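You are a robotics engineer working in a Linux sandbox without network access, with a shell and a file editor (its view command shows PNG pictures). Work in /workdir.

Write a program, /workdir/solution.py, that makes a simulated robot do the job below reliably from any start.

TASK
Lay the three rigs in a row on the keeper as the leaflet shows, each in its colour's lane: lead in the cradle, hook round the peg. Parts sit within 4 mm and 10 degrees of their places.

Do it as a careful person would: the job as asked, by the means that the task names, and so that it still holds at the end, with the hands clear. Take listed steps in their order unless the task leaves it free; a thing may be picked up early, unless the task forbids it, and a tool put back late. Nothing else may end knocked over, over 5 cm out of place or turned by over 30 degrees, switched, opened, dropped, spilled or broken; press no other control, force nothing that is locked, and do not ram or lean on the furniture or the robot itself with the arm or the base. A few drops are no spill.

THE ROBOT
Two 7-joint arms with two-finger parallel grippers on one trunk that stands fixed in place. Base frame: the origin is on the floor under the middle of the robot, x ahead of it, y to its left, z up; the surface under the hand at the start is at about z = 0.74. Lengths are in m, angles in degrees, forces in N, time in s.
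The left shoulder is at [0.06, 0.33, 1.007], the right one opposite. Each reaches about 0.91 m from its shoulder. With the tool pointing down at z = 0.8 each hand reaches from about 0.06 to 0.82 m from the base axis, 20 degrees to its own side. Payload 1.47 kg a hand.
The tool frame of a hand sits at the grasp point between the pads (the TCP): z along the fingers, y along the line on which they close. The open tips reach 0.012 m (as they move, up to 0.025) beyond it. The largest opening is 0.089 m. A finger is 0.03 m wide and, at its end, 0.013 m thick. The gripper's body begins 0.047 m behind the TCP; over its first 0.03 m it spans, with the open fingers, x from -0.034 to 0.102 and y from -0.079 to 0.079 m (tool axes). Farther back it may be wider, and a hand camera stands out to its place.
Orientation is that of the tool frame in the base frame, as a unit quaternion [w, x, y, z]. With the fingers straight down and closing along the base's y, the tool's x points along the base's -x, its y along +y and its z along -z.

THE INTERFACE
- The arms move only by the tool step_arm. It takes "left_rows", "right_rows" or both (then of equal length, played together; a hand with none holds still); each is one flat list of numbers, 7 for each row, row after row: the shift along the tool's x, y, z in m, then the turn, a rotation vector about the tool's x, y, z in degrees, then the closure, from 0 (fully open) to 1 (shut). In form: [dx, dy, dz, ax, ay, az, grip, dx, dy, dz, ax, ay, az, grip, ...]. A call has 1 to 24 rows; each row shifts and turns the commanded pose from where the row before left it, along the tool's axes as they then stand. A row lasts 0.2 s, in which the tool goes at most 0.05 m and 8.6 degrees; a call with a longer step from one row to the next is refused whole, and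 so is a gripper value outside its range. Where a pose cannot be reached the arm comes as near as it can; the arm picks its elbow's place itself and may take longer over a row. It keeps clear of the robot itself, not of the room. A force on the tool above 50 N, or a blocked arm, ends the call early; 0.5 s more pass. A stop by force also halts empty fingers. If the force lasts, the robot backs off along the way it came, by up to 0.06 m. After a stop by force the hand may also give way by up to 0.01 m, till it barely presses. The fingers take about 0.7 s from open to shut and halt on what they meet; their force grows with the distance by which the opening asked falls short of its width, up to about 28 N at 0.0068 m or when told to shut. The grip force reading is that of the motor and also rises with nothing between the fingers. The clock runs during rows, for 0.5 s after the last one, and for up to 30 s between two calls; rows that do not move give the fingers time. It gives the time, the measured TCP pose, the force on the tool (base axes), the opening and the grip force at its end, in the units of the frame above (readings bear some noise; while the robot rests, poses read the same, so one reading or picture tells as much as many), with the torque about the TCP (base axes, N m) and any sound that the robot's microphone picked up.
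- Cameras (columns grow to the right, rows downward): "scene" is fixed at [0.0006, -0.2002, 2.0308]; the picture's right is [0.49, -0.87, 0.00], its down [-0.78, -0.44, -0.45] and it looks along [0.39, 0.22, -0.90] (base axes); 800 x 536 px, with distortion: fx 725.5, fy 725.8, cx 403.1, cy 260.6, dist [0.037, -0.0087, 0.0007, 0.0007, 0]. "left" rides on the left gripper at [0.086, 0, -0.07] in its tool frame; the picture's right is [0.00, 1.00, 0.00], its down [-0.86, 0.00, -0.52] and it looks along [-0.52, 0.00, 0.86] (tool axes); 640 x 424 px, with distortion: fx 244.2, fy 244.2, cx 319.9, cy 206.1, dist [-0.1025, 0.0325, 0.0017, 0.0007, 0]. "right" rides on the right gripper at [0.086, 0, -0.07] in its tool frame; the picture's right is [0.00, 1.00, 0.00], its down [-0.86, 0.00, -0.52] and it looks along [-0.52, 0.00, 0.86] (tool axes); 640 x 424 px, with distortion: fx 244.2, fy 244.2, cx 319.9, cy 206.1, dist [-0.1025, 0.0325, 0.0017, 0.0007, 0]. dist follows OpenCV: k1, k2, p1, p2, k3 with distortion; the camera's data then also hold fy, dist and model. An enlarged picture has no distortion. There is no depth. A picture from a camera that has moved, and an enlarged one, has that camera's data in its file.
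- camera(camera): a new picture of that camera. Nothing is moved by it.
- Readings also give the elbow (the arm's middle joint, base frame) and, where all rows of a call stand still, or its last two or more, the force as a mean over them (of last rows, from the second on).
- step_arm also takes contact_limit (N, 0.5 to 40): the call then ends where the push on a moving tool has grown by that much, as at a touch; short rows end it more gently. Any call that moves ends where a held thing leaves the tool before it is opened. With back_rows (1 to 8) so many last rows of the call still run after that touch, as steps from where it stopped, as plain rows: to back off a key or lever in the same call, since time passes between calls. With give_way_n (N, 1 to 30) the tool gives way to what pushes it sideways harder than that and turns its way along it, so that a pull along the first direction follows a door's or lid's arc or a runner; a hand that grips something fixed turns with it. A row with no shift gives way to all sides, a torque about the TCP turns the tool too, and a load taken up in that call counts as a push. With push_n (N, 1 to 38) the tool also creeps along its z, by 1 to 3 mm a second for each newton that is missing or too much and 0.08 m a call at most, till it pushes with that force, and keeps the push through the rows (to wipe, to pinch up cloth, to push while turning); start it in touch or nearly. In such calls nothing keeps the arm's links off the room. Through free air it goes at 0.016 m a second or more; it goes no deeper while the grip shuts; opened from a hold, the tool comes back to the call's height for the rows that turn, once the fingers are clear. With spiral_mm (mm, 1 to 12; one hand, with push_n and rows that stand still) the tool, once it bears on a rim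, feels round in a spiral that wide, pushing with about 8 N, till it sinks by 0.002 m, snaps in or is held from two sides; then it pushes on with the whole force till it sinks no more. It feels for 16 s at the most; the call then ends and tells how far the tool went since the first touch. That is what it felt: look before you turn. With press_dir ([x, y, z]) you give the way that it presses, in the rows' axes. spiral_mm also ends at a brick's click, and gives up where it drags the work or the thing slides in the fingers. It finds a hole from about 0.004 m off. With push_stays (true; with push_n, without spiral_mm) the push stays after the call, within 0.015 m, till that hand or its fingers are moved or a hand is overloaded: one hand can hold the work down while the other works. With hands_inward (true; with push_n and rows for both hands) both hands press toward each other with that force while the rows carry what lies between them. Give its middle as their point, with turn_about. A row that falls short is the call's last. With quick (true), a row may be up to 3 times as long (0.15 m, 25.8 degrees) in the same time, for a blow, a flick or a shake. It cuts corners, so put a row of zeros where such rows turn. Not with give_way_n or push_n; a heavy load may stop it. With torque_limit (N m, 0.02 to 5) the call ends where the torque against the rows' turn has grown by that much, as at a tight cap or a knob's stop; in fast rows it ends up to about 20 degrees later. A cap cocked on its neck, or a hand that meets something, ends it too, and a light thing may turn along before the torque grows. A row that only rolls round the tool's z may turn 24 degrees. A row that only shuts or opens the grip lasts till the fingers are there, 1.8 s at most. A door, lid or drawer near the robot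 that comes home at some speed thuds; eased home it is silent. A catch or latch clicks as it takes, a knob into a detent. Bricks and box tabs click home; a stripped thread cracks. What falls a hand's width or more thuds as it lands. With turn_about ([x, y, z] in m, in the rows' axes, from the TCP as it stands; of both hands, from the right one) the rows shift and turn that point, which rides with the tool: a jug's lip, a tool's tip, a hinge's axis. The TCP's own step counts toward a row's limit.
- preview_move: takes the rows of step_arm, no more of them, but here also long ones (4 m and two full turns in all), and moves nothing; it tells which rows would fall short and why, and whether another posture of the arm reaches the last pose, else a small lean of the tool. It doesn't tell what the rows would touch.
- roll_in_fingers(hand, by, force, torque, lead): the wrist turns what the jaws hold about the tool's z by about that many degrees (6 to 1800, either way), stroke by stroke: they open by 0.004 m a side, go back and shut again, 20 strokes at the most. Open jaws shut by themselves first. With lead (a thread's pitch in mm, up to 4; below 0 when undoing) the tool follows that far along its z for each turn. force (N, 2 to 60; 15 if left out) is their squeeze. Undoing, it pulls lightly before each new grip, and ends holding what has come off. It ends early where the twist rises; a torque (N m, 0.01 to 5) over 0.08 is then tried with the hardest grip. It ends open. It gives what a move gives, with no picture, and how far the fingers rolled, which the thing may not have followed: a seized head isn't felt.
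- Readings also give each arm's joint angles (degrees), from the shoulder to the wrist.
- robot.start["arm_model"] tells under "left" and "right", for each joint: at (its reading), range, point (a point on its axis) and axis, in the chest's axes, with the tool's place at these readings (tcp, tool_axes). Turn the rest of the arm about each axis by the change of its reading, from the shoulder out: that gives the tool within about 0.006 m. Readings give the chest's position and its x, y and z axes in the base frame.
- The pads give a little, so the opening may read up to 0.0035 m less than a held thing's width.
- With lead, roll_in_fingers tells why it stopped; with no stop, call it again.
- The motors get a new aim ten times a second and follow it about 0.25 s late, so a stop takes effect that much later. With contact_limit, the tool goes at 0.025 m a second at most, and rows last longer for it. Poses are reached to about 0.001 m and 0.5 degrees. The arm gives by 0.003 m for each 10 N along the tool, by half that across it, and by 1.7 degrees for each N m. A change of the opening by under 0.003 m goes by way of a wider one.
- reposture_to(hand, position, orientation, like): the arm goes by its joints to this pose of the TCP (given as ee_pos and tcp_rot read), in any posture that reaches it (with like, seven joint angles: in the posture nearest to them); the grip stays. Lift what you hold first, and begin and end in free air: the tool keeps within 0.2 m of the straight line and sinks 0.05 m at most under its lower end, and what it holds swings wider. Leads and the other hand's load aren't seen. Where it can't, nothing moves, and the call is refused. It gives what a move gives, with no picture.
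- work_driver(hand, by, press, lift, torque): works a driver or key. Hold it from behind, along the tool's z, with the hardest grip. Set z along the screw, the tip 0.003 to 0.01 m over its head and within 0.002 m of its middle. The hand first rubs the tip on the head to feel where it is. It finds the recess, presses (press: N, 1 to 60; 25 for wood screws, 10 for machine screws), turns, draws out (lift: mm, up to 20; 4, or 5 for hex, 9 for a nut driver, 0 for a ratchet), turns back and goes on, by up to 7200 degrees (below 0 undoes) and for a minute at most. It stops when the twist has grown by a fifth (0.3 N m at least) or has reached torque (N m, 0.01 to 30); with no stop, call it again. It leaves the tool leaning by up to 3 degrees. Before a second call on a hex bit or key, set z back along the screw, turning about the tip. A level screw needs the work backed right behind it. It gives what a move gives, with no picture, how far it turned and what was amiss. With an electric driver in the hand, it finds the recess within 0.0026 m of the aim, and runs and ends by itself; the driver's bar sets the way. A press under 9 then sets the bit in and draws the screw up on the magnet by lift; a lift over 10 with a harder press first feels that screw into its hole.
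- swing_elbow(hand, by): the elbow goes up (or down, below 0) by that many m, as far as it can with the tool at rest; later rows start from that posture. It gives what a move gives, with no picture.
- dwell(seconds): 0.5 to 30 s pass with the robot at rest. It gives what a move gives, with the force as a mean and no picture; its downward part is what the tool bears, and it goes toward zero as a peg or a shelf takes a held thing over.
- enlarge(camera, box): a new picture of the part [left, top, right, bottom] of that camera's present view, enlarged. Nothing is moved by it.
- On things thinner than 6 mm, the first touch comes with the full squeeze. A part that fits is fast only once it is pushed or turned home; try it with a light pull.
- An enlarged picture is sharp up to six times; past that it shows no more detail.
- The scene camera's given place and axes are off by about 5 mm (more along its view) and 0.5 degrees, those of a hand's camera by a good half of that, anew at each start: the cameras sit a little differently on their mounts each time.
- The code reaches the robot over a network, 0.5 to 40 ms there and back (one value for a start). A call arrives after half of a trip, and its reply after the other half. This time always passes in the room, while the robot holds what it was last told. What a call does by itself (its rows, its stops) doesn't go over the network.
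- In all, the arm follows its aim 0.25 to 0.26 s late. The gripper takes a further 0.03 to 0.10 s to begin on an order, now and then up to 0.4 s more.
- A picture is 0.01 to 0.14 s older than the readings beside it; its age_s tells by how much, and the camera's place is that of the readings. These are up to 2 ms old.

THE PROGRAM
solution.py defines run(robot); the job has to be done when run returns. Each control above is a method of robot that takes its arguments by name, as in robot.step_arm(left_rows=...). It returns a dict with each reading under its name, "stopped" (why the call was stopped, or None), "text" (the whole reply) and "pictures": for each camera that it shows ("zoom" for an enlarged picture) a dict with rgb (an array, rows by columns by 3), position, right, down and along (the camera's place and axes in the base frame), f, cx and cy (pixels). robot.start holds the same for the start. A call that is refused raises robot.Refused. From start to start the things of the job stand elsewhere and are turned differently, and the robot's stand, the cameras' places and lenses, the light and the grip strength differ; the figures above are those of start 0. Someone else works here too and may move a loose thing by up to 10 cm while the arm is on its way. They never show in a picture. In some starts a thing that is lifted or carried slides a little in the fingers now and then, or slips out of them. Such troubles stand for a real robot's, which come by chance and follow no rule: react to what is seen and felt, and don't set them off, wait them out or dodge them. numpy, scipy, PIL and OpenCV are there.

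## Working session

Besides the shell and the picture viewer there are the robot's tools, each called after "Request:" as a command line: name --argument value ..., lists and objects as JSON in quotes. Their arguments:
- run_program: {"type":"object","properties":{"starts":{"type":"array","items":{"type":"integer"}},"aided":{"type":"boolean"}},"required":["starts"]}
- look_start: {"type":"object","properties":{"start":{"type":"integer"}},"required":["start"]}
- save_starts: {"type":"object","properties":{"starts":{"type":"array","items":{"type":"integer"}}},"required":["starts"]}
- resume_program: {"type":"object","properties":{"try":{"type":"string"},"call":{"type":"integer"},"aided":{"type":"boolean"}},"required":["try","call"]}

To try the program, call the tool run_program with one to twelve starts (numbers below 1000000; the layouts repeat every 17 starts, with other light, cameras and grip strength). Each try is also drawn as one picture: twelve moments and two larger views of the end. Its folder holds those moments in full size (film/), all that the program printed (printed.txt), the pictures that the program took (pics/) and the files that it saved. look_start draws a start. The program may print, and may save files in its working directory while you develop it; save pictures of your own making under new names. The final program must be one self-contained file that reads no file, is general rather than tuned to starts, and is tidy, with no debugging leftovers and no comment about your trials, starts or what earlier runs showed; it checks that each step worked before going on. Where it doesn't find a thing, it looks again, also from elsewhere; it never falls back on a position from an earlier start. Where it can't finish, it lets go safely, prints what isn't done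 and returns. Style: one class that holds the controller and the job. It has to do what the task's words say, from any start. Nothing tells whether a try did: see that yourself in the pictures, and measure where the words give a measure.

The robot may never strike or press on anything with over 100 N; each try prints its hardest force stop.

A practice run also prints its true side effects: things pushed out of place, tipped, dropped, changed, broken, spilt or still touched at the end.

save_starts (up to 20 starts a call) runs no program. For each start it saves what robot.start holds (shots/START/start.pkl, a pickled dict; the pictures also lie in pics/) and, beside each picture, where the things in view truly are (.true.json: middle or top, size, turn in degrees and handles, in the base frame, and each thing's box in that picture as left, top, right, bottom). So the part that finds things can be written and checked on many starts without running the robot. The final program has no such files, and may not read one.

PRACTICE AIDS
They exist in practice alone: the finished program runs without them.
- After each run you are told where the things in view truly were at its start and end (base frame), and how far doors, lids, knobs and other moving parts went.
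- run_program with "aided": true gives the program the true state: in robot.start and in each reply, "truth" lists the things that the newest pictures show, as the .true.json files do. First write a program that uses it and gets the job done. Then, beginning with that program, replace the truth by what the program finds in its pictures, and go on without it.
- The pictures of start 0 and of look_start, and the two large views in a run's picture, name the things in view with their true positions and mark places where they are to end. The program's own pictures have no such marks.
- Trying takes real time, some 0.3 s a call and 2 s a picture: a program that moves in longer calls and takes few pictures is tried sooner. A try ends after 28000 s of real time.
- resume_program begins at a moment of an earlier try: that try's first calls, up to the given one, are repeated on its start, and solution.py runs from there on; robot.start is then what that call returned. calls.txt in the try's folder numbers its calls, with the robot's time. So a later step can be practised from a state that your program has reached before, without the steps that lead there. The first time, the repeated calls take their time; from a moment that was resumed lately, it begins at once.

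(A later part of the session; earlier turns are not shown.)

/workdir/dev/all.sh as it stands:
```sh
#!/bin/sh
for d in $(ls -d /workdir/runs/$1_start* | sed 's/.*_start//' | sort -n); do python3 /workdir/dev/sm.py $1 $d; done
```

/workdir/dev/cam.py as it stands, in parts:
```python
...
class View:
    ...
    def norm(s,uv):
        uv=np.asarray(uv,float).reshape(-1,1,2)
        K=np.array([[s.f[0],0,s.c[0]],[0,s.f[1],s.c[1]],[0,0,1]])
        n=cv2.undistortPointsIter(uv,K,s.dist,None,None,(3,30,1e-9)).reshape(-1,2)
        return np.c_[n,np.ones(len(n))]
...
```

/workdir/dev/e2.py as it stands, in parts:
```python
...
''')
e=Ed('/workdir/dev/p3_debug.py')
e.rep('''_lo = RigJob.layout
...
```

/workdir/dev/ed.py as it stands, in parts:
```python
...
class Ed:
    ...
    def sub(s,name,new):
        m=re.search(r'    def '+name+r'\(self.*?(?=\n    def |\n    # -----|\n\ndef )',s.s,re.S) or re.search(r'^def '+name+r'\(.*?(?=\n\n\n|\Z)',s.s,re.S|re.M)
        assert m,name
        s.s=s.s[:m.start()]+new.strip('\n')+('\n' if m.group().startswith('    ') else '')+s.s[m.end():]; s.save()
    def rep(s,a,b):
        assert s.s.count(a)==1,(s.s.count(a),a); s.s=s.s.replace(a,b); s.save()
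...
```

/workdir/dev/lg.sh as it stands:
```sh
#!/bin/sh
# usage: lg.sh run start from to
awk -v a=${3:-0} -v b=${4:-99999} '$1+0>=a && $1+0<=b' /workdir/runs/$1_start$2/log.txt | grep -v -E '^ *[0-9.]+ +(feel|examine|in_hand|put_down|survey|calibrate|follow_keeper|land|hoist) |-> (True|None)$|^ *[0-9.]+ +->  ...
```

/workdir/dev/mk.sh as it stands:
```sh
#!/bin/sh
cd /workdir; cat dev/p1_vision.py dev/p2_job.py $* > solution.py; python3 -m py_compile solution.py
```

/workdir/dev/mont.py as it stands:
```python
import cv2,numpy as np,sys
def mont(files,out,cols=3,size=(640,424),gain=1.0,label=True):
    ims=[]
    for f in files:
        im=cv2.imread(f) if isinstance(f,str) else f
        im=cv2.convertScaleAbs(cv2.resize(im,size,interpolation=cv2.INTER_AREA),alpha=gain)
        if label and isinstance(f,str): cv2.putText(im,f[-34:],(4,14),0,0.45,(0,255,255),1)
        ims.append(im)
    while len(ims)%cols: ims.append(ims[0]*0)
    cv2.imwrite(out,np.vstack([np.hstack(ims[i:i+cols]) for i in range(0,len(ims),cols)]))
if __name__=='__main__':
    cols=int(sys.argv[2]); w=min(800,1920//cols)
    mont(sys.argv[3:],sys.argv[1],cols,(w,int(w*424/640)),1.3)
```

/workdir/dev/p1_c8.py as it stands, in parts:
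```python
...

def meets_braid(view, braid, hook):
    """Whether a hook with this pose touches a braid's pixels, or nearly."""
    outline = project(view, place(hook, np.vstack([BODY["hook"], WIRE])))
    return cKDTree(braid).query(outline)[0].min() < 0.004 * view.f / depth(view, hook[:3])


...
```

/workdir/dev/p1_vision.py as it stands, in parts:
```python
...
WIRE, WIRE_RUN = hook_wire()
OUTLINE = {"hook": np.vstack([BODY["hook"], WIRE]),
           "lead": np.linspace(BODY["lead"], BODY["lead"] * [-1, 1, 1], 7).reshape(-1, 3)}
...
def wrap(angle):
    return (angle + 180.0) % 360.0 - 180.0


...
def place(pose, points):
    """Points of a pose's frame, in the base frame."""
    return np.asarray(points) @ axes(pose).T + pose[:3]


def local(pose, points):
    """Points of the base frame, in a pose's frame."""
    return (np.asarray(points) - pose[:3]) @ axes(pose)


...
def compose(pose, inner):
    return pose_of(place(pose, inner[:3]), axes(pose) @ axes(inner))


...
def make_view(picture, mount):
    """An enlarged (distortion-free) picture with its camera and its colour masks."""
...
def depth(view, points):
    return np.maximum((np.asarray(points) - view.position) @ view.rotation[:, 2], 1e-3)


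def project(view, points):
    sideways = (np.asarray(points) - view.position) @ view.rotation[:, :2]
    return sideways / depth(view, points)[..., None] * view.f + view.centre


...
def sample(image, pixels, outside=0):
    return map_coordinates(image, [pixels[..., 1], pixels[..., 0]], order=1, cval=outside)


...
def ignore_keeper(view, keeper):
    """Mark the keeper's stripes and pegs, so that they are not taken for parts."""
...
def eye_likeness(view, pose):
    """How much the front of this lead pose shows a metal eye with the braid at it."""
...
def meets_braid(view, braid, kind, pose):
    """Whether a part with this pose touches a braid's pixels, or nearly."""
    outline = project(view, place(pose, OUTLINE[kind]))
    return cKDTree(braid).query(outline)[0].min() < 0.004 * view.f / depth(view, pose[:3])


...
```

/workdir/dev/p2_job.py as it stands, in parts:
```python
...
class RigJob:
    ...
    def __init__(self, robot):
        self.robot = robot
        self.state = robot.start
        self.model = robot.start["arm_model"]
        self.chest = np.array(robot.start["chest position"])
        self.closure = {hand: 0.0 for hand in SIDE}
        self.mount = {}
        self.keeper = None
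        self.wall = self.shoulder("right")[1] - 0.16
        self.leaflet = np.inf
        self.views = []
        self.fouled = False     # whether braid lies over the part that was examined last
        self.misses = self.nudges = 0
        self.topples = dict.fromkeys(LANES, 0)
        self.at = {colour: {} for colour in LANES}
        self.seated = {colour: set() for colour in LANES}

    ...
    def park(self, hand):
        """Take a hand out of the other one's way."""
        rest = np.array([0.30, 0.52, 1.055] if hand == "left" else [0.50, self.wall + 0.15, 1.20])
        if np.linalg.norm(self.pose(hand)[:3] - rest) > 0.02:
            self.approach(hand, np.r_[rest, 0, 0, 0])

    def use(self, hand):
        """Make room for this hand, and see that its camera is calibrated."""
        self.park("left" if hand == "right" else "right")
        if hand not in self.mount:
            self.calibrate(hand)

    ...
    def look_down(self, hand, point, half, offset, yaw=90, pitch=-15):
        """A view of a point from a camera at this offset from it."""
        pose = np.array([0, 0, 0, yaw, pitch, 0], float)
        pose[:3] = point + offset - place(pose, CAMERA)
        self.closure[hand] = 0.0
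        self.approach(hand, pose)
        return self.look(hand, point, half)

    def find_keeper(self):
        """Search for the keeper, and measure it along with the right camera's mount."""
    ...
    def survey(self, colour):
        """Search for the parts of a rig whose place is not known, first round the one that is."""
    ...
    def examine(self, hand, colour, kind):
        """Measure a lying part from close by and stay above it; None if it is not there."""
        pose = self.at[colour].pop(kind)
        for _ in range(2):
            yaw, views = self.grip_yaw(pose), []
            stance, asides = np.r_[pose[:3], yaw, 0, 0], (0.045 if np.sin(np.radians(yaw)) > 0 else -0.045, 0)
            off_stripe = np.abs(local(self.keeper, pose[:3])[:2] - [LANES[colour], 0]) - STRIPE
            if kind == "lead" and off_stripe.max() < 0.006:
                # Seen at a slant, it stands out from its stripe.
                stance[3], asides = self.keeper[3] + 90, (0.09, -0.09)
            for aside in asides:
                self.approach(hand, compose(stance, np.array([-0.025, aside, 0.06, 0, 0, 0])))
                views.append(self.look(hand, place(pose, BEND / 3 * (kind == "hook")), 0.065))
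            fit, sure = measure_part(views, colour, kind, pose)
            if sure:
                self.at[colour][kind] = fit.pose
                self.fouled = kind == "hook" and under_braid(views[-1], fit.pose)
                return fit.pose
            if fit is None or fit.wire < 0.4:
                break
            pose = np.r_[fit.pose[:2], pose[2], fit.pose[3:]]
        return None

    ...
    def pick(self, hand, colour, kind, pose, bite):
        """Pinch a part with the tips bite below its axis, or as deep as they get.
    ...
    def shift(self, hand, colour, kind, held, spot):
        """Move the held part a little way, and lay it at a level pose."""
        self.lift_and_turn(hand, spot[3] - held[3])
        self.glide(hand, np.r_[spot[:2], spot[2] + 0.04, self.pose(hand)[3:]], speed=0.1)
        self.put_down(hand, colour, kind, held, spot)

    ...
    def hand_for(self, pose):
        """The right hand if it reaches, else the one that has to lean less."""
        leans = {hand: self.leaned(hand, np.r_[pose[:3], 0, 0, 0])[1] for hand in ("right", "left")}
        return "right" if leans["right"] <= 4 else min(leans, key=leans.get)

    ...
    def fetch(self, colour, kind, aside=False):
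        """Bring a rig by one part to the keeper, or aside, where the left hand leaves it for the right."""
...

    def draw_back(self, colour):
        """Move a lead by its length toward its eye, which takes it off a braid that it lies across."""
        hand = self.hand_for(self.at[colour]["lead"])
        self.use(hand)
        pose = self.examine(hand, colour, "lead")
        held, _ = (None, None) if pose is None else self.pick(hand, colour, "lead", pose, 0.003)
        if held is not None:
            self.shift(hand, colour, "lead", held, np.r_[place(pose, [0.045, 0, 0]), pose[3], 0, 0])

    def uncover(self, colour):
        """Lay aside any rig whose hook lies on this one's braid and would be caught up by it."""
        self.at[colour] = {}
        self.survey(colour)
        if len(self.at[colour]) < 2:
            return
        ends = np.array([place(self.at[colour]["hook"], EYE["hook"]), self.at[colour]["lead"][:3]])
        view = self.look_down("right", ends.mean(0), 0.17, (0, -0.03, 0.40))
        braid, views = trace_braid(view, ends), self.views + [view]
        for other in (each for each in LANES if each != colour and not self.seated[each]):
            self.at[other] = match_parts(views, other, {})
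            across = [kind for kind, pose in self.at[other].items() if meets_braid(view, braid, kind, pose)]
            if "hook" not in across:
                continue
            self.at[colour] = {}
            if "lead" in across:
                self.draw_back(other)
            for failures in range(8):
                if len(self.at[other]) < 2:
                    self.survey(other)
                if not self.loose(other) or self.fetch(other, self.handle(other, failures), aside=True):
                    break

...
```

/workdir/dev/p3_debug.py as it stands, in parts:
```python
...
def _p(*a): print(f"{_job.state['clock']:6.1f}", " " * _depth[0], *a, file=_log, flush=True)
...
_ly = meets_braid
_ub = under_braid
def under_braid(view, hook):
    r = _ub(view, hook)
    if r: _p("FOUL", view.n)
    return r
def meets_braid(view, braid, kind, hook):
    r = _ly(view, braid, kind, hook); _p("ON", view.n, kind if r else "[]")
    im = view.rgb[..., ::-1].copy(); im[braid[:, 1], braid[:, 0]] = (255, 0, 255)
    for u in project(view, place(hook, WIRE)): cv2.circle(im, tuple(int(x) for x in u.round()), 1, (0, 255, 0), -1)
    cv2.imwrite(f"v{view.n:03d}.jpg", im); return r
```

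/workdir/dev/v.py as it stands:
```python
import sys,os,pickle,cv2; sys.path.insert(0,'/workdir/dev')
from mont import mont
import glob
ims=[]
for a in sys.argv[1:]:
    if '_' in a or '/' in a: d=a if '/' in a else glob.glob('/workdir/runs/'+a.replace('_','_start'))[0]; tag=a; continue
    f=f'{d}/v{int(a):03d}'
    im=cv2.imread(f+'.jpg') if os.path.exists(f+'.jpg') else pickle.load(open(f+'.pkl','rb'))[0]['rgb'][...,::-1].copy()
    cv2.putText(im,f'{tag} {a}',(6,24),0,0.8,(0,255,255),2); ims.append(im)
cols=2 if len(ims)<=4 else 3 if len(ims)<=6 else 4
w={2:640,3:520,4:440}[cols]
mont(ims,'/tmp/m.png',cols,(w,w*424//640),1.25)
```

View /tmp/m.png

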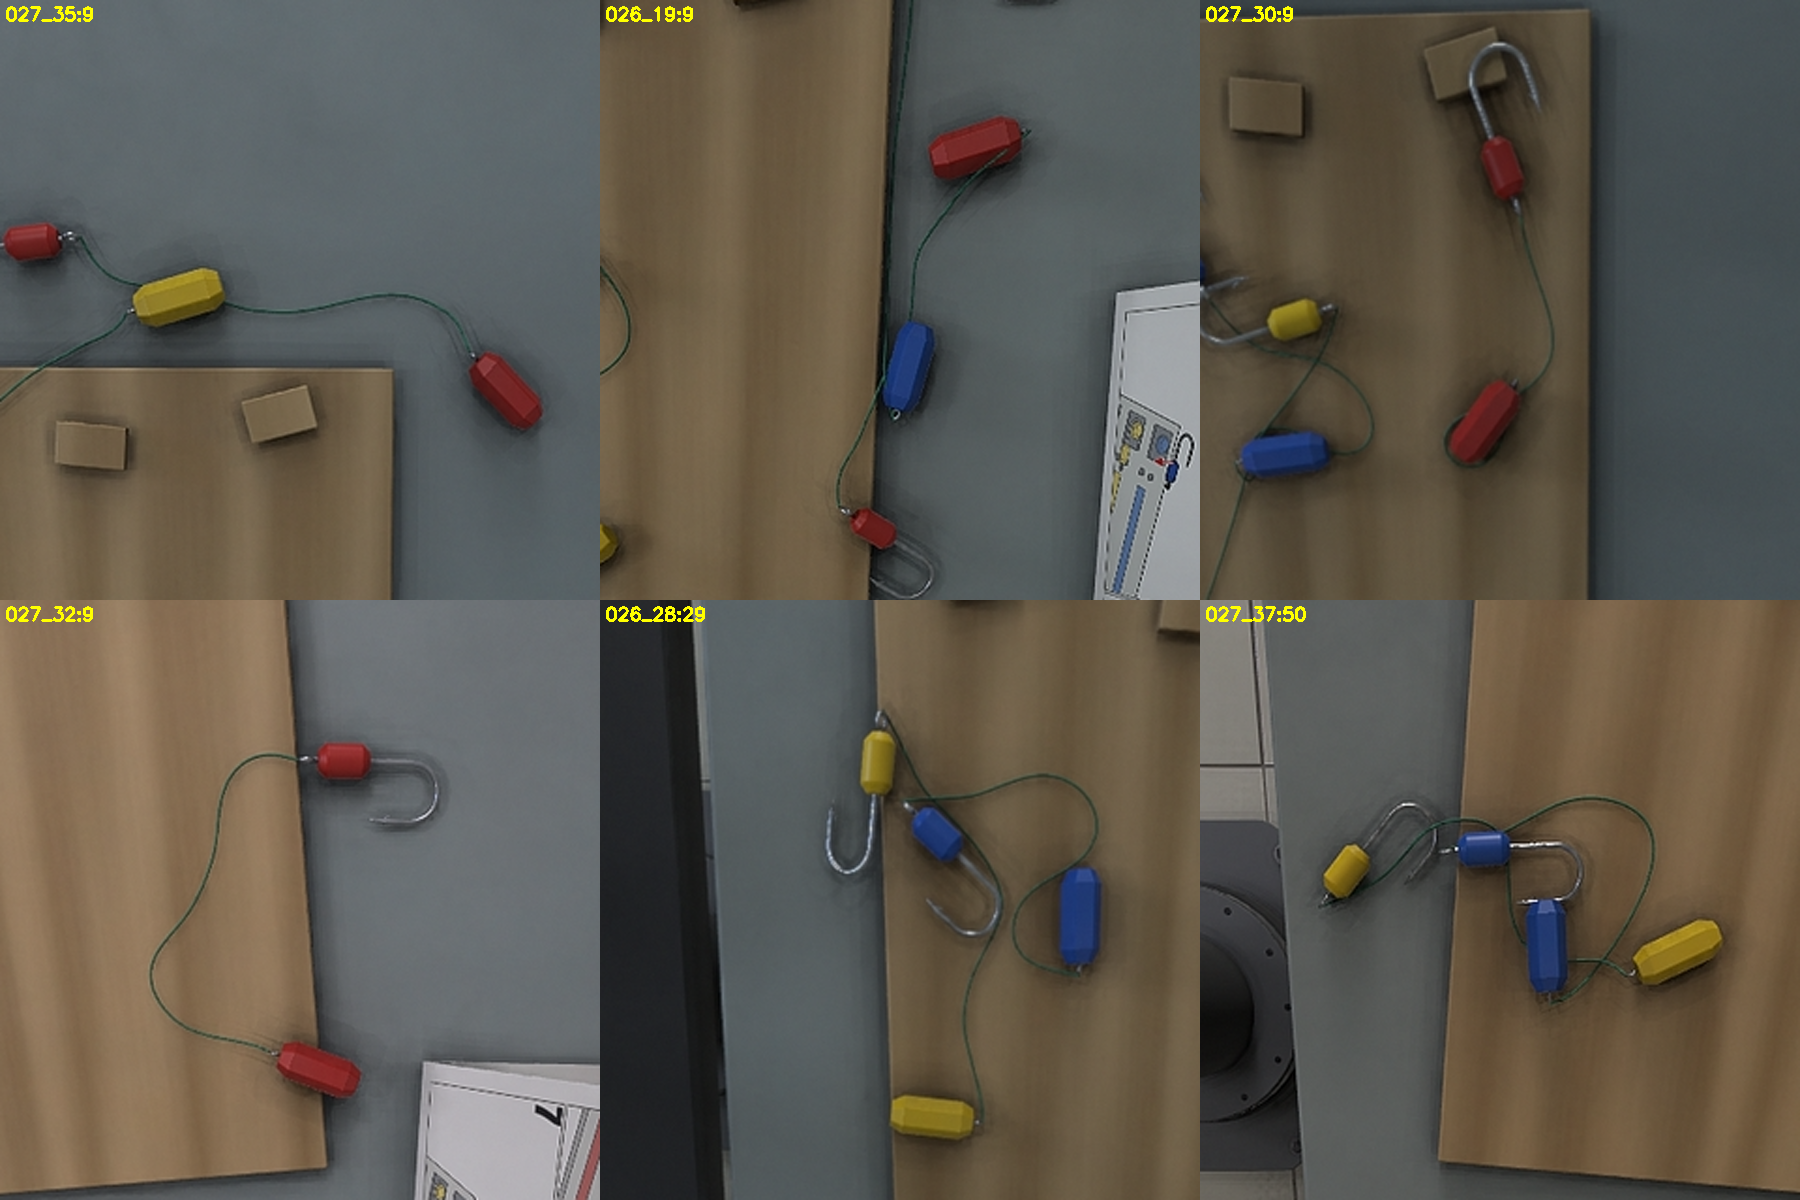

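```bash
cd /workdir; cat dev/ed.py; cp dev/p1_vision.py dev/p1_c9.py; cp dev/p2_job.py dev/p2_c9.py; python3 - <<'E'
import sys; sys.path.insert(0,'dev')
from ed import Ed
e=Ed('dev/p1_vision.py')
e.sub('under_braid','''def is_fouled(view, kind, pose):
    """Whether braid runs over a hook, or under a lead, so that lifting the rig would hitch it round."""
    hook = np.vstack([np.linspace([-0.009, 0, 0], WIRE[0], 9, endpoint=False), WIRE])
    flanks = [np.linspace([-0.02, y, -0.008], [0.02, y, -0.008], 20) for y in (-0.013, 0.013)]
    braid = view.masks["braid"].astype(np.float32)
    return all(sample(braid, project(view, place(pose, np.linspace(line[:-1], line[1:], 10, False)))).sum() > 1
               for line in ([hook] if kind == "hook" else flanks))
''')
e.sub('meets_braid','''def meets_braid(view, braid, hook):
    """Whether a hook with this pose touches a braid's pixels, or nearly."""
    outline = project(view, place(hook, OUTLINE["hook"]))
    return cKDTree(braid).query(outline)[0].min() < 0.004 * view.f / depth(view, hook[:3])
''')
e=Ed('dev/p2_job.py')
e.rep('self.fouled = kind == "hook" and under_braid(views[-1], fit.pose)','self.fouled = is_fouled(views[-1], kind, fit.pose)')
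e.rep('# whether braid lies over the part that was examined last','# whether braid crosses the part that was examined last')
e.sub('draw_back','''    def draw_back(self, colour):
        """Take a lead off any braid that it lies across, by moving it its length toward its eye."""
        hand = self.hand_for(self.at[colour]["lead"])
        self.use(hand)
        pose = self.examine(hand, colour, "lead")
        if pose is not None and self.fouled:
            held, _ = self.pick(hand, colour, "lead", pose, 0.003)
            if held is not None:
                self.shift(hand, colour, "lead", held, np.r_[place(pose, [0.045, 0, 0]), pose[3], 0, 0])
''')
e.rep('''            across = [kind for kind, pose in self.at[other].items() if meets_braid(view, braid, kind, pose)]
            if "hook" not in across:
                continue
            self.at[colour] = {}
            if "lead" in across:
''','''            if "hook" not in self.at[other] or not meets_braid(view, braid, self.at[other]["hook"]):
                continue
            self.at[colour] = {}
            if "lead" in self.at[other]:
''')
e=Ed('dev/p3_debug.py')
e.rep('''_ub = under_braid
def under_braid(view, hook):
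    r = _ub(view, hook)
    if r: _p("FOUL", view.n)''','''_ub = is_fouled
def is_fouled(view, kind, hook):
    r = _ub(view, kind, hook)
    if r: _p("FOUL" if kind == "hook" else "ACROSS", view.n)''')
e.rep('''def meets_braid(view, braid, kind, hook):
    r = _ly(view, braid, kind, hook); _p("ON", view.n, kind if r else "[]")''','''def meets_braid(view, braid, hook):
    r = _ly(view, braid, hook); _p("ON", view.n, "hook" if r else "[]")''')
E
cat > dev/p7_weave.py <<'E'
CAP = 520
def TEST(job):
    job.park("left"); job.find_keeper(); job.uncover("yellow")
    for i in range(4):
        if len(job.at["yellow"]) < 2: job.survey("yellow")
        if job.fetch("yellow", "hook"): break
    job.look_down("right", job.keeper[:3] + [0.04, 0.15, 0], 0.3, (0, 0.02, 0.46))
E
dev/mk.sh dev/p3_debug.py dev/p7_weave.py; grep -n "def is_fouled" -A8 solution.py | head -12; grep -n "def uncover" -A24 solution.py
```

```text
import re
class Ed:
    def __init__(s,f='/workdir/dev/p2_job.py'): s.f=f; s.s=open(f).read()
    def sub(s,name,new):
        m=re.search(r'    def '+name+r'\(self.*?(?=\n    def |\n    # -----|\n\ndef )',s.s,re.S) or re.search(r'^def '+name+r'\(.*?(?=\n\n\n|\Z)',s.s,re.S|re.M)
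        assert m,name
        s.s=s.s[:m.start()]+new.strip('\n')+('\n' if m.group().startswith('    ') else '')+s.s[m.end():]; s.save()
    def rep(s,a,b):
        assert s.s.count(a)==1,(s.s.count(a),a); s.s=s.s.replace(a,b); s.save()
    def save(s): open(s.f,'w').write(s.s)
562:def is_fouled(view, kind, pose):
563-    """Whether braid runs over a hook, or under a lead, so that lifting the rig would hitch it round."""
564-    hook = np.vstack([np.linspace([-0.009, 0, 0], WIRE[0], 9, endpoint=False), WIRE])
565-    flanks = [np.linspace([-0.02, y, -0.008], [0.02, y, -0.008], 20) for y in (-0.013, 0.013)]
566-    braid = view.masks["braid"].astype(np.float32)
567-    return all(sample(braid, project(view, place(pose, np.linspace(line[:-1], line[1:], 10, False)))).sum() > 1
568-               for line in ([hook] if kind == "hook" else flanks))
569-
570-
--
1582:def is_fouled(view, kind, hook):
1583-    r = _ub(view, kind, hook)
1429:    def uncover(self, colour):
1430-        """Lay aside any rig whose hook lies on this one's braid and would be caught up by it."""
1431-        self.at[colour] = {}
1432-        self.survey(colour)
1433-        if len(self.at[colour]) < 2:
1434-            return
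1435-        ends = np.array([place(self.at[colour]["hook"], EYE["hook"]), self.at[colour]["lead"][:3]])
1436-        view = self.look_down("right", ends.mean(0), 0.17, (0, -0.03, 0.40))
1437-        braid, views = trace_braid(view, ends), self.views + [view]
1438-        for other in (each for each in LANES if each != colour and not self.seated[each]):
1439-            self.at[other] = match_parts(views, other, {})
1440-            if "hook" not in self.at[other] or not meets_braid(view, braid, self.at[other]["hook"]):
1441-                continue
1442-            self.at[colour] = {}
1443-            if "lead" in self.at[other]:
1444-                self.draw_back(other)
1445-            for failures in range(8):
1446-                if len(self.at[other]) < 2:
1447-                    self.survey(other)
1448-                if not self.loose(other) or self.fetch(other, self.handle(other, failures), aside=True):
1449-                    break
1450-
1451-    def lay(self, colour):
1452-        """Work on a rig until its lead and then its hook are seated, or it is not to be found."""
1453-        if not self.seated[colour]:
```

Request:
run_program --starts '[20,37,54,71]' --aided true

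```text
start 20: the program ran to its end; ended at 156 s after 112 calls; force stops 0; side effects: none; picture: runs/029_start20/film.png
truly, at the start (base frame, m): red beaded hook middle [0.622, 0.248, 0.753], turned -145.0 degrees; red lead weight middle [0.668, 0.096, 0.748], turned -60.0 degrees; yellow beaded hook middle [0.328, 0.077, 0.745], turned -132.0 degrees; yellow lead weight middle [0.467, 0.038, 0.757], turned 24.0 degrees; blue beaded hook middle [0.392, 0.073, 0.754], turned -169.0 degrees; blue lead weight middle [0.407, 0.037, 0.758], turned 93.0 degrees; rig keeper middle [0.46, -0.28, 0.753], turned -90.0 degrees; blue rig braid middle [0.421, 0.071, 0.751]; yellow rig braid middle [0.375, 0.064, 0.748]; rig parts board middle [0.506, 0.083, 0.747], turned -95.0 degrees; red rig braid middle [0.628, 0.176, 0.75]; rig leaflet middle [0.834, -0.081, 0.873], turned -96.0 degrees
truly, at the end (base frame, m): red beaded hook middle [0.623, 0.247, 0.753], turned -147.0 degrees; red lead weight middle [0.668, 0.096, 0.748], turned -60.0 degrees; yellow beaded hook middle [0.456, 0.075, 0.754], turned 20.0 degrees; yellow lead weight middle [0.49, 0.059, 0.757], turned -112.0 degrees; blue beaded hook middle [0.414, 0.208, 0.756], turned -45.0 degrees; blue lead weight middle [0.52, 0.085, 0.758], turned -44.0 degrees; rig keeper middle [0.46, -0.28, 0.753], turned -90.0 degrees
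EXCEPTION
t 155.8 pics 23 {'red': [], 'yellow': [], 'blue': []}

start 37: the program ran to its end; ended at 218 s after 133 calls; force stops 0; side effects: none; picture: runs/029_start37/film.png
truly, at the start (base frame, m): red beaded hook middle [0.622, 0.248, 0.753], turned -145.0 degrees; red lead weight middle [0.668, 0.096, 0.748], turned -60.0 degrees; yellow beaded hook middle [0.328, 0.077, 0.745], turned -132.0 degrees; yellow lead weight middle [0.467, 0.038, 0.757], turned 24.0 degrees; blue beaded hook middle [0.392, 0.073, 0.754], turned -169.0 degrees; blue lead weight middle [0.407, 0.037, 0.758], turned 93.0 degrees; blue rig braid middle [0.421, 0.071, 0.751]; yellow rig braid middle [0.375, 0.064, 0.748]; rig keeper middle [0.46, -0.28, 0.753], turned -90.0 degrees; rig parts board middle [0.506, 0.083, 0.747], turned -95.0 degrees; red rig braid middle [0.628, 0.176, 0.75]; rig leaflet middle [0.834, -0.081, 0.873], turned -96.0 degrees
truly, at the end (base frame, m): red beaded hook middle [0.622, 0.248, 0.753], turned -145.0 degrees; red lead weight middle [0.668, 0.096, 0.748], turned -60.0 degrees; yellow beaded hook middle [0.62, -0.152, 0.745], turned -124.0 degrees; yellow lead weight middle [0.606, -0.359, 0.748], turned -27.0 degrees; blue beaded hook middle [0.41, 0.209, 0.756], turned -48.0 degrees; blue lead weight middle [0.519, 0.093, 0.757], turned -52.0 degrees; rig keeper middle [0.46, -0.28, 0.753], turned -90.0 degrees; yellow rig braid middle [0.577, -0.263, 0.742]
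t 218.3 pics 21 {'red': [], 'yellow': [], 'blue': []}

start 54: the program ran to its end; ended at 193 s after 121 calls; force stops 0; side effects: none; picture: runs/029_start54/film.png
truly, at the start (base frame, m): red beaded hook middle [0.622, 0.249, 0.753], turned -145.0 degrees; red lead weight middle [0.668, 0.096, 0.748], turned -60.0 degrees; yellow beaded hook middle [0.328, 0.077, 0.745], turned -132.0 degrees; yellow lead weight middle [0.467, 0.038, 0.757], turned 24.0 degrees; blue beaded hook middle [0.392, 0.073, 0.754], turned -169.0 degrees; blue lead weight middle [0.407, 0.037, 0.758], turned 93.0 degrees; rig keeper middle [0.46, -0.28, 0.753], turned -90.0 degrees; blue rig braid middle [0.421, 0.071, 0.751]; rig parts board middle [0.506, 0.083, 0.747], turned -95.0 degrees; yellow rig braid middle [0.374, 0.064, 0.748]; red rig braid middle [0.627, 0.176, 0.75]; rig leaflet middle [0.834, -0.081, 0.873], turned -96.0 degrees
truly, at the end (base frame, m): red beaded hook middle [0.622, 0.249, 0.753], turned -145.0 degrees; red lead weight middle [0.668, 0.096, 0.748], turned -60.0 degrees; yellow beaded hook middle [0.62, -0.154, 0.745], turned -110.0 degrees; yellow lead weight middle [0.609, -0.36, 0.748], turned -109.0 degrees; blue beaded hook middle [0.41, 0.208, 0.756], turned -61.0 degrees; blue lead weight middle [0.522, 0.09, 0.757], turned -33.0 degrees; rig keeper middle [0.46, -0.28, 0.753], turned -90.0 degrees; yellow rig braid middle [0.613, -0.25, 0.741]
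t 193.2 pics 19 {'red': [], 'yellow': [], 'blue': []}

start 71: the program ran to its end; ended at 193 s after 123 calls; force stops 0; side effects: none; picture: runs/029_start71/film.png
truly, at the start (base frame, m): red beaded hook middle [0.622, 0.248, 0.753], turned -145.0 degrees; red lead weight middle [0.668, 0.096, 0.748], turned -60.0 degrees; yellow beaded hook middle [0.328, 0.077, 0.745], turned -132.0 degrees; yellow lead weight middle [0.467, 0.038, 0.757], turned 24.0 degrees; blue beaded hook middle [0.392, 0.073, 0.754], turned -169.0 degrees; blue lead weight middle [0.407, 0.037, 0.758], turned 93.0 degrees; blue rig braid middle [0.421, 0.071, 0.751]; yellow rig braid middle [0.375, 0.064, 0.748]; rig parts board middle [0.506, 0.083, 0.747], turned -95.0 degrees; red rig braid middle [0.628, 0.176, 0.75]; rig keeper middle [0.46, -0.28, 0.753], turned -90.0 degrees
truly, at the end (base frame, m): red beaded hook middle [0.622, 0.248, 0.753], turned -146.0 degrees; red lead weight middle [0.668, 0.096, 0.748], turned -60.0 degrees; yellow beaded hook middle [0.622, -0.155, 0.745], turned -114.0 degrees; yellow lead weight middle [0.613, -0.364, 0.748], turned -110.0 degrees; blue beaded hook middle [0.413, 0.204, 0.756], turned -38.0 degrees; blue lead weight middle [0.523, 0.091, 0.757], turned -32.0 degrees; rig keeper middle [0.46, -0.28, 0.753], turned -90.0 degrees; yellow rig braid middle [0.616, -0.253, 0.742]
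t 193.3 pics 19 {'red': [], 'yellow': [], 'blue': []}
```

```bash
cd /workdir; dev/all.sh 029; W=200 dev/lg.sh 029 20 38 170; python3 dev/v.py 029_20 10 11 12 13 14 15 16 17 18 19 20 21
```

```text
20: cal-right |25 survey:y ON:9hook draw_back shift |64 fetch:bh FOUL(v13) aside SHORT9 |119 survey:y ONLY(lead) |156 fetch:yh KeyError: 'hook' END 156
37: cal-right |25 survey:y ON:9hook draw_back shift |70 fetch:bh FOUL(v13) aside |128 survey:y |141 fetch:yh END 217
54: cal-right |25 survey:y ON:9hook draw_back shift |69 fetch:bh aside |122 survey:y |130 fetch:yh END 188
71: cal-right |26 survey:y ON:9hook draw_back shift |70 fetch:bh aside |124 survey:y |131 fetch:yh END 189
38 ON 9 []
38 ON 9 hook
38 draw_back blue
46 fit [10, 11] blue lead [.4077 .0400 .7554 93.5 2.9 5.8] m0.20 w1.00 TRUE [.407 .037 .758] -87 t3
46 ACROSS 11
46 pick right blue lead [.4077 .0400 .7554 93.5 2.9 5.8] .003
53 -> [-.0001 .0000 .0030 0.0 1.8 0.1] None
53 shift right blue lead [-.0001 .0000 .0030 0.0 1.8 0.1] [.4050 .0848 .7531 93.5 0.0 0.0]
59 fol touch [.4048 .0861 .7617 93.6 -1.9 0.1] off [-0.1 1.1 23.7] F [-0.1, 0.1, -1.5] w .0185 J3 20.7 cr .000
63 fetch blue hook
72 fit [12, 13] blue hook [.3765 .0854 .7567 -3.3 9.3 -14.8] m0.21 w0.59 TRUE [.3774 .0844 .758 ] -4 t21
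72 fit [12, 13] blue hook [.3765 .0854 .7567 356.6 9.4 -15.0] m0.21 w0.59 TRUE [.3774 .0844 .758 ] -4 t21
72 fit [12, 13] blue hook [.3765 .0854 .7567 356.6 9.3 -14.9] m0.21 w0.59 TRUE [.3774 .0844 .758 ] -4 t21
72 FOUL 13
72 pick right blue hook [.3765 .0854 .7567 -3.3 9.3 -14.8] .005
80 -> [-.0001 .0000 .0045 0.0 4.7 -21.7] None
80 layout free right hook way 135 [.549 .056 .749] [.4155 .1911 .7557 134.7 0.0 0.0]
114 fol touch [.4139 .1909 .7552 135.7 -6.0 18.0] off [-0.2 0.5 8.9] F [-0.5, 0.1, 0.7] w .0141 J3 6.5 cr .000
118 fol None [.4240 .1956 .7901 136.3 -6.1 17.8] off [-3.4 -1.7 -8.7] F [0.0, -0.3, 0.3] w .0216 J3 7.0 cr .000
138 fol None [.5186 .2301 1.0980 93.1 -23.5 -8.8] off [ 2.7 -1.9 0.4] F [-0.8, -0.1, 0.3] w .089 J3 -0.2 cr .000
155 -> {'lead': '[.4776 .0615 .7638 115.0 6.3 7.6]'}
155 fetch yellow hook
155 Traceback (most recent call last):
```

View /tmp/m.png

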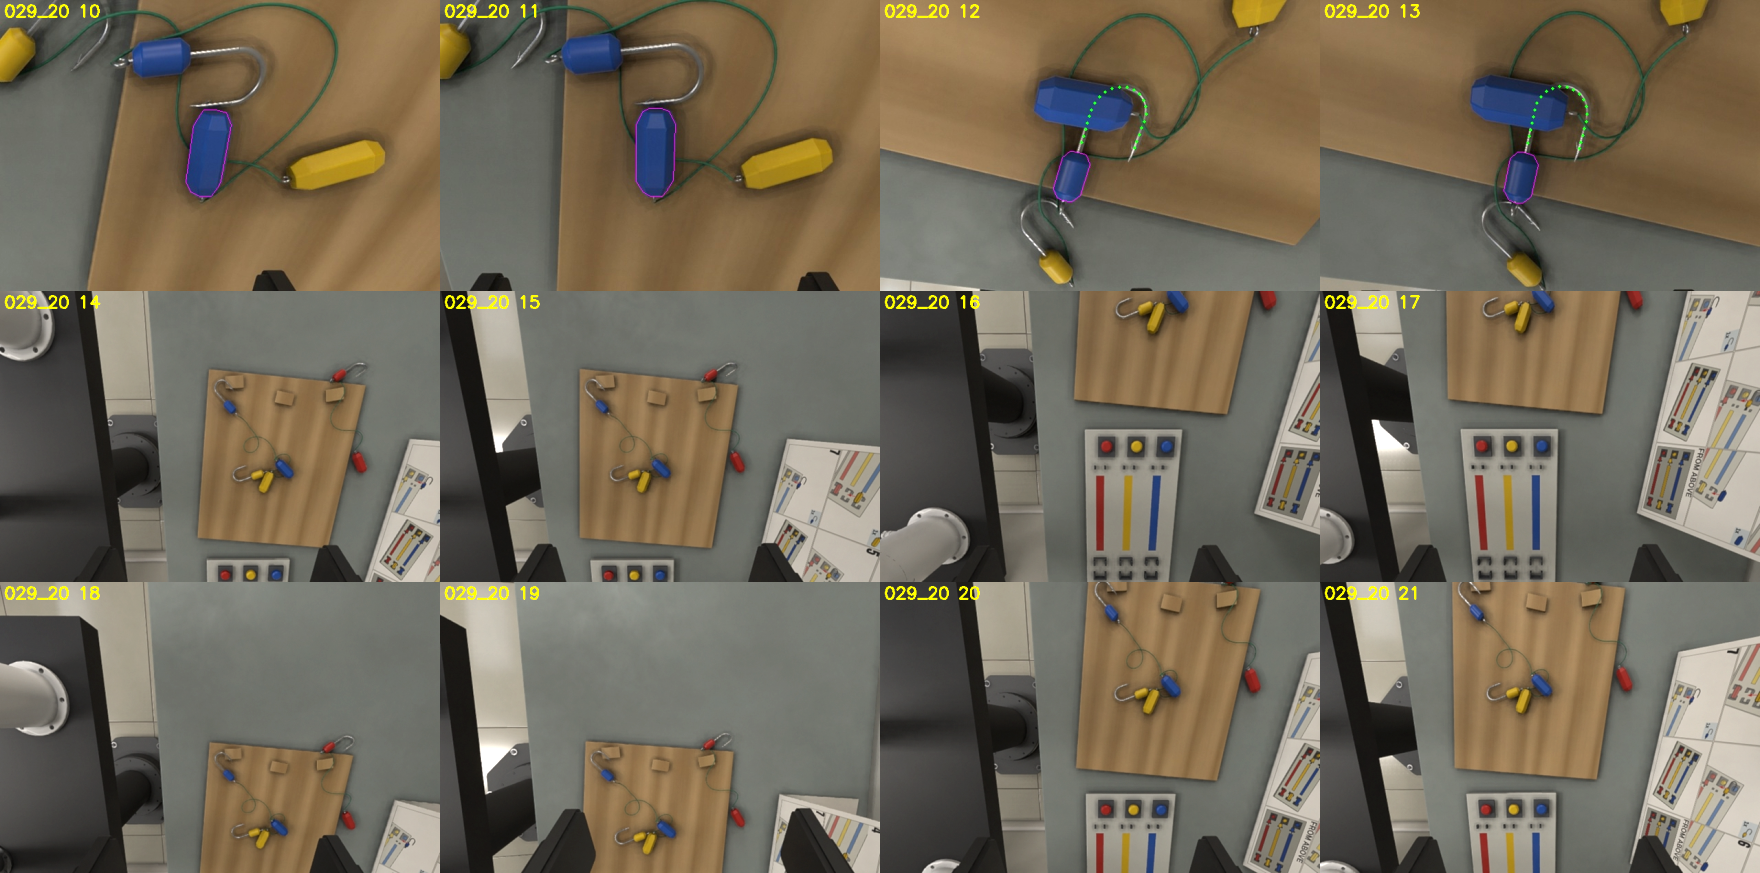

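```bash
cd /workdir; for s in 37 54 71; do W=200 dev/lg.sh 029 $s 38 80 | grep -E "fit|shift|ACROSS"; done; grep -h "fit \[10, 11\]" runs/029*/log.txt; grep -h -A3 "ACROSS" runs/029*/log.txt | head -20; python3 dev/v.py 029_37 11 13 14 029_54 11 13 14 029_71 11 13 14 19 029_54 19 029_37 21
```

```text
51 fit [10, 11] blue lead [.4067 .0413 .7551 93.2 4.3 1.5] m0.37 w1.00 TRUE [.407 .037 .758] -87 t3
51 ACROSS 11
57 shift right blue lead [-.0003 .0000 .0028 0.0 -2.0 -0.0] [.4093 -.0035 .7585 -86.8 0.0 0.0]
78 fit [12, 13] blue hook [.3804 .0875 .7549 -56.9 -1.8 133.0] m0.19 w0.37 TRUE [.3811 .0861 .754 ] -58 t14
78 fit [12, 13] blue hook [.3804 .0874 .7549 303.7 -3.3 17.3] m0.20 w0.99 TRUE [.3811 .0861 .754 ] -58 t14
50 fit [10, 11] blue lead [.4074 .0414 .7551 92.7 5.5 2.8] m0.33 w1.00 TRUE [.407 .037 .758] -87 t3
50 ACROSS 11
56 shift right blue lead [.0001 .0000 .0034 0.0 -2.8 0.5] [.4096 -.0034 .7594 -87.3 0.0 0.0]
77 fit [12, 13] blue hook [.3755 .0820 .7561 -5.9 -0.7 14.6] m0.18 w1.00 TRUE [.3758 .0812 .754 ] -6 t14
51 fit [10, 11] blue lead [.4073 .0398 .7564 92.6 4.2 2.3] m0.27 w1.00 TRUE [.407 .037 .758] -87 t3
51 ACROSS 11
57 shift right blue lead [-.0008 .0000 .0023 0.0 -1.9 -0.4] [.4094 -.0050 .7597 -87.4 0.0 0.0]
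78 fit [12, 13] blue hook [.3790 .0806 .7561 3.4 1.2 14.3] m0.27 w1.00 TRUE [.3792 .0811 .754 ] 4 t13
  46.2    fit [10, 11] blue lead [0.4077 0.0400 0.7554 93.5 2.9 5.8] m0.20 w1.00 TRUE [0.407 0.037 0.758] -87 t3
  51.0    fit [10, 11] blue lead [0.4067 0.0413 0.7551 93.2 4.3 1.5] m0.37 w1.00 TRUE [0.407 0.037 0.758] -87 t3
  50.1    fit [10, 11] blue lead [0.4074 0.0414 0.7551 92.7 5.5 2.8] m0.33 w1.00 TRUE [0.407 0.037 0.758] -87 t3
  51.0    fit [10, 11] blue lead [0.4073 0.0398 0.7564 92.6 4.2 2.3] m0.27 w1.00 TRUE [0.407 0.037 0.758] -87 t3
  46.2    ACROSS 11
  46.2    -> [0.4077 0.0400 0.7554 93.5 2.9 5.8]
  46.2   pick right blue lead [0.4077 0.0400 0.7554 93.5 2.9 5.8] 0.003
  53.1    -> [-0.0001 0.0000 0.0030 0.0 1.8 0.1] None
--
  51.0    ACROSS 11
  51.0    -> [0.4067 0.0413 0.7551 -86.8 -4.3 -1.5]
  51.0   pick right blue lead [0.4067 0.0413 0.7551 -86.8 -4.3 -1.5] 0.003
  57.9    -> [-0.0003 0.0000 0.0028 0.0 -2.0 -0.0] None
--
  50.1    ACROSS 11
  50.1    -> [0.4074 0.0414 0.7551 -87.3 -5.5 -2.8]
  50.1   pick right blue lead [0.4074 0.0414 0.7551 -87.3 -5.5 -2.8] 0.003
  56.9    -> [0.0001 0.0000 0.0034 0.0 -2.8 0.5] None
--
  51.0    ACROSS 11
  51.0    -> [0.4073 0.0398 0.7564 -87.4 -4.2 -2.3]
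  51.0   pick right blue lead [0.4073 0.0398 0.7564 -87.4 -4.2 -2.3] 0.003
  57.8    -> [-0.0008 0.0000 0.0023 0.0 -1.9 -0.4] None
```

View /tmp/m.png

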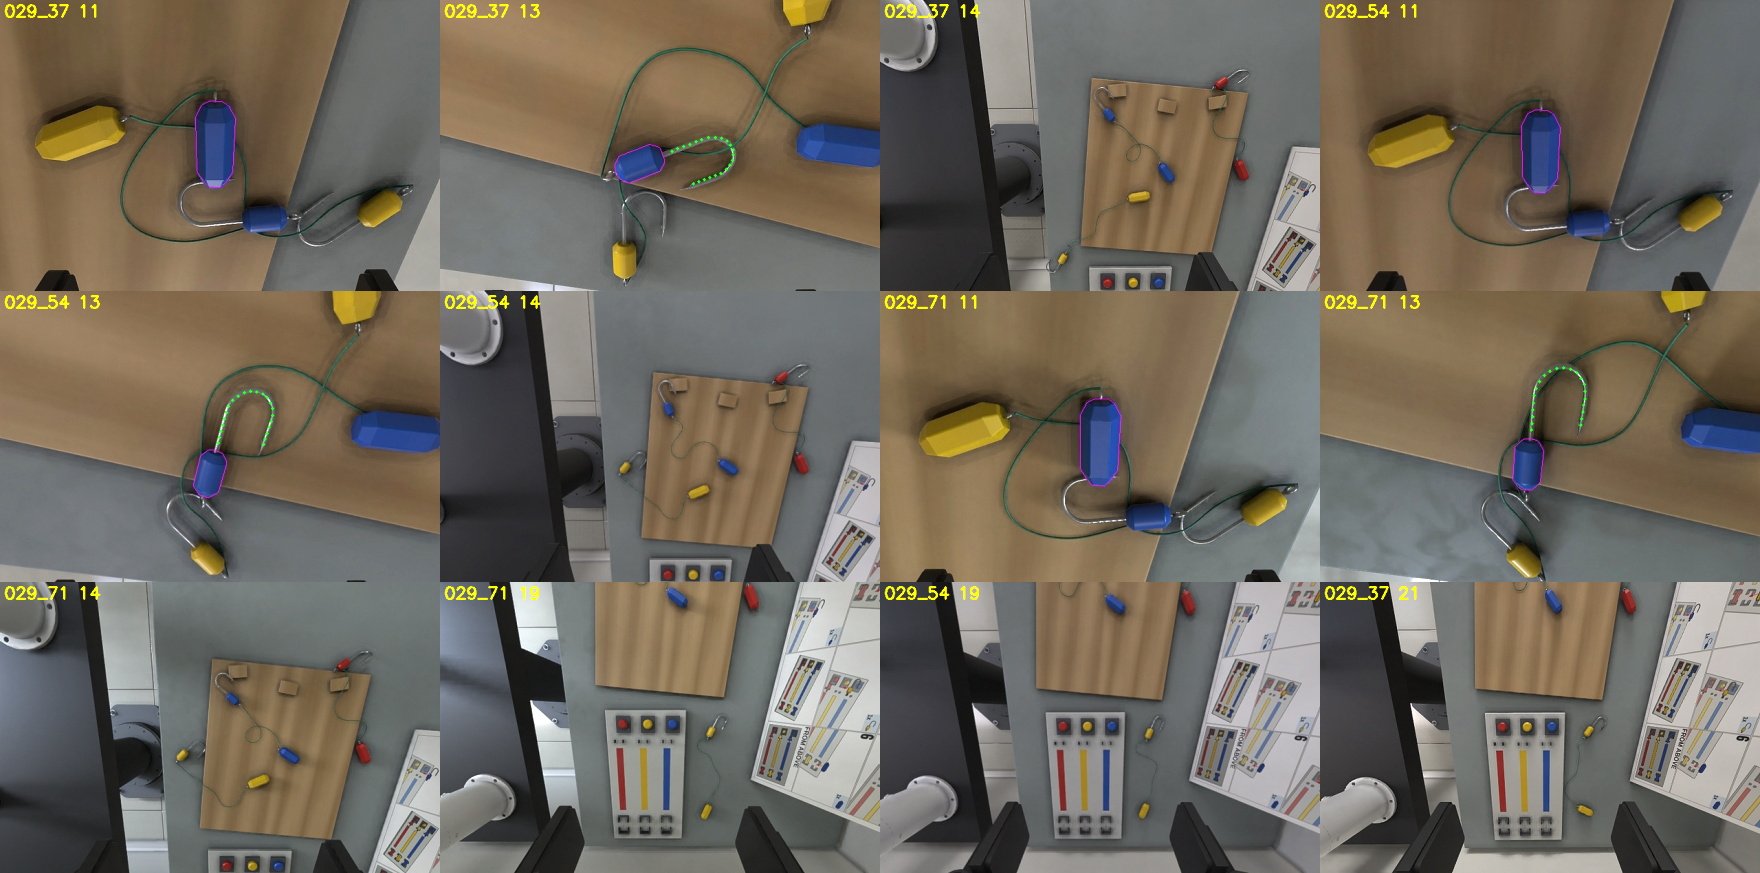

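```bash
cd /workdir; cat dev/tcov.py | head -30; cat > dev/teye.py <<'E'
import sys,glob,re,pickle,numpy as np
sys.path.insert(0,'/workdir/dev')
from p1_vision import *
def load(d,n):
    pic,mount,keeper,t,pose=pickle.load(open(f'{d}/v{n:03d}.pkl','rb'))
    v=make_view(pic,mount if mount is not None else np.zeros(6)); 
    if keeper is not None: ignore_keeper(v,keeper)
    return v
out=[]
for d in sorted(glob.glob('/workdir/runs/02[1-9]_*')):
    seen=set()
    for l in open(d+'/log.txt'):
        m=re.search(r'fit \[(\d+), (\d+)\] (\w+) lead \[([^\]]+)\] m(\S+) .*TRUE \[([^\]]+)\] (-?\d+)',l)
        if not m or m.group(1) in seen: continue
        seen.add(m.group(1))
        pose=np.array(m.group(4).split(),float); ty=float(m.group(7))
        if float(m.group(5))>0.7 or np.linalg.norm(pose[:2]-np.array(m.group(6).split(),float)[:2])>0.008: continue
        vs=[load(d,int(m.group(i))) for i in (1,2)]
        if abs(wrap(pose[3]-ty))>90: pose=compose(pose,np.array([0,0,0,180.,0,0]))
        rev=compose(pose,np.array([0,0,0,180.,0,0]))
        side=local(pose,vs[-1].position)[0]
        a=[eye_likeness(v,pose) for v in vs]; b=[eye_likeness(v,rev) for v in vs]
        out.append((d[14:],int(m.group(1)),side,sum(a),sum(b)))
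pickle.dump(out,open('/tmp/eye.pkl','wb'))
for name,f in (('eye near',lambda s:s>0.02),('eye far',lambda s:s<-0.02),('side',lambda s:abs(s)<=0.02)):
    o=[x for x in out if f(x[2])]; print(name,len(o))
    if o: print(' true',np.percentile([x[3] for x in o],[0,2,10,50,90,100]).round(2),' false',np.percentile([x[4] for x in o],[0,10,50,90,98,100]).round(2))
    for x in sorted(o,key=lambda x:x[3]-x[4])[:10]: print('   ',x[0],x[1],'%.3f %.2f %.2f'%x[2:])
E
time python3 dev/teye.py
```

```text
import glob,re,sys,pickle,numpy as np,cv2
exec(open('/workdir/dev/p1_vision.py').read())
def load(d,n):
    p=pickle.load(open(f'{d}/v{n:03d}.pkl','rb')); v=make_view(p[0],p[1])
    ignore_keeper(v,p[2]); return v
line=np.vstack([[[x,0,0] for x in np.arange(-0.009,0.017,0.003)],WIRE])
dense=np.vstack([np.linspace(a,b,10,endpoint=False) for a,b in zip(line,line[1:])])
out=[]
if __name__=='__main__':
  for f in sorted(glob.glob('/workdir/runs/02[1-7]_start*/log.txt')):
    d=f[:-8]; L=open(f).read().split('\n'); ex=None
    for l in L:
        m=re.match(r' *([\d.]+) +(\S+) ?(.*)',l)
        if not m: continue
        if m[2]=='examine': ex=m[3]; n=None
        elif m[2]=='fit' and ex: n=int(re.match(r'\[([^]]*)\]',m[3])[1].split(', ')[-1])
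        elif m[2]=='->' and ex:
            if 'hook' in ex and m[3].startswith('[') and n:
                pose=np.array([float(x) for x in m[3].strip('[]').split()]); r=[]
                for k in (n-1,n):
                    v=load(d,k); s=sample(v.masks['braid'].astype(np.float32),project(v,place(pose,dense))); r.append(round(float(s.sum()),1))
                out.append((d[-20:].split('/')[-1],n,m[1],ex,r,pose))
            ex=None
  print(len(out))
  pickle.dump(out,open('/tmp/cov.pkl','wb'))
  for o in out:
    if max(o[4])>0: print(o[:5])
eye near 538
 true [0.   0.63 0.68 0.75 0.82 1.05]  false [0.02 0.04 0.07 0.12 0.16 0.32]
    027_start32 95 0.041 0.30 0.32
    025_start22 109 0.072 0.00 0.02
    025_start22 112 0.045 0.25 0.04
    027_start32 70 0.061 0.66 0.17
    026_start24 80 0.111 0.65 0.14
    027_start26 61 0.041 0.64 0.12
    026_start24 48 0.072 0.55 0.03
    028_start71 61 0.129 0.59 0.06
    027_start32 17 0.037 0.62 0.09
    022_start10 184 0.118 0.63 0.09
eye far 11
 true [0.04 0.05 0.1  0.3  0.43 0.46]  false [0.07 0.07 0.12 0.24 0.67 0.78]
    029_start20 10 -0.054 0.30 0.78
    025_start22 128 -0.089 0.04 0.11
    022_start10 151 -0.082 0.10 0.12
    025_start22 130 -0.066 0.26 0.17
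    022_start10 154 -0.043 0.29 0.11
    025_start18 102 -0.026 0.26 0.07
    023_start25 82 -0.069 0.33 0.12
    023_start17 23 -0.056 0.46 0.24
    027_start32 98 -0.053 0.35 0.12
    025_start18 98 -0.028 0.31 0.07
side 0
real	1m2.369s
user	0m59.088s
sys	0m4.031s
```

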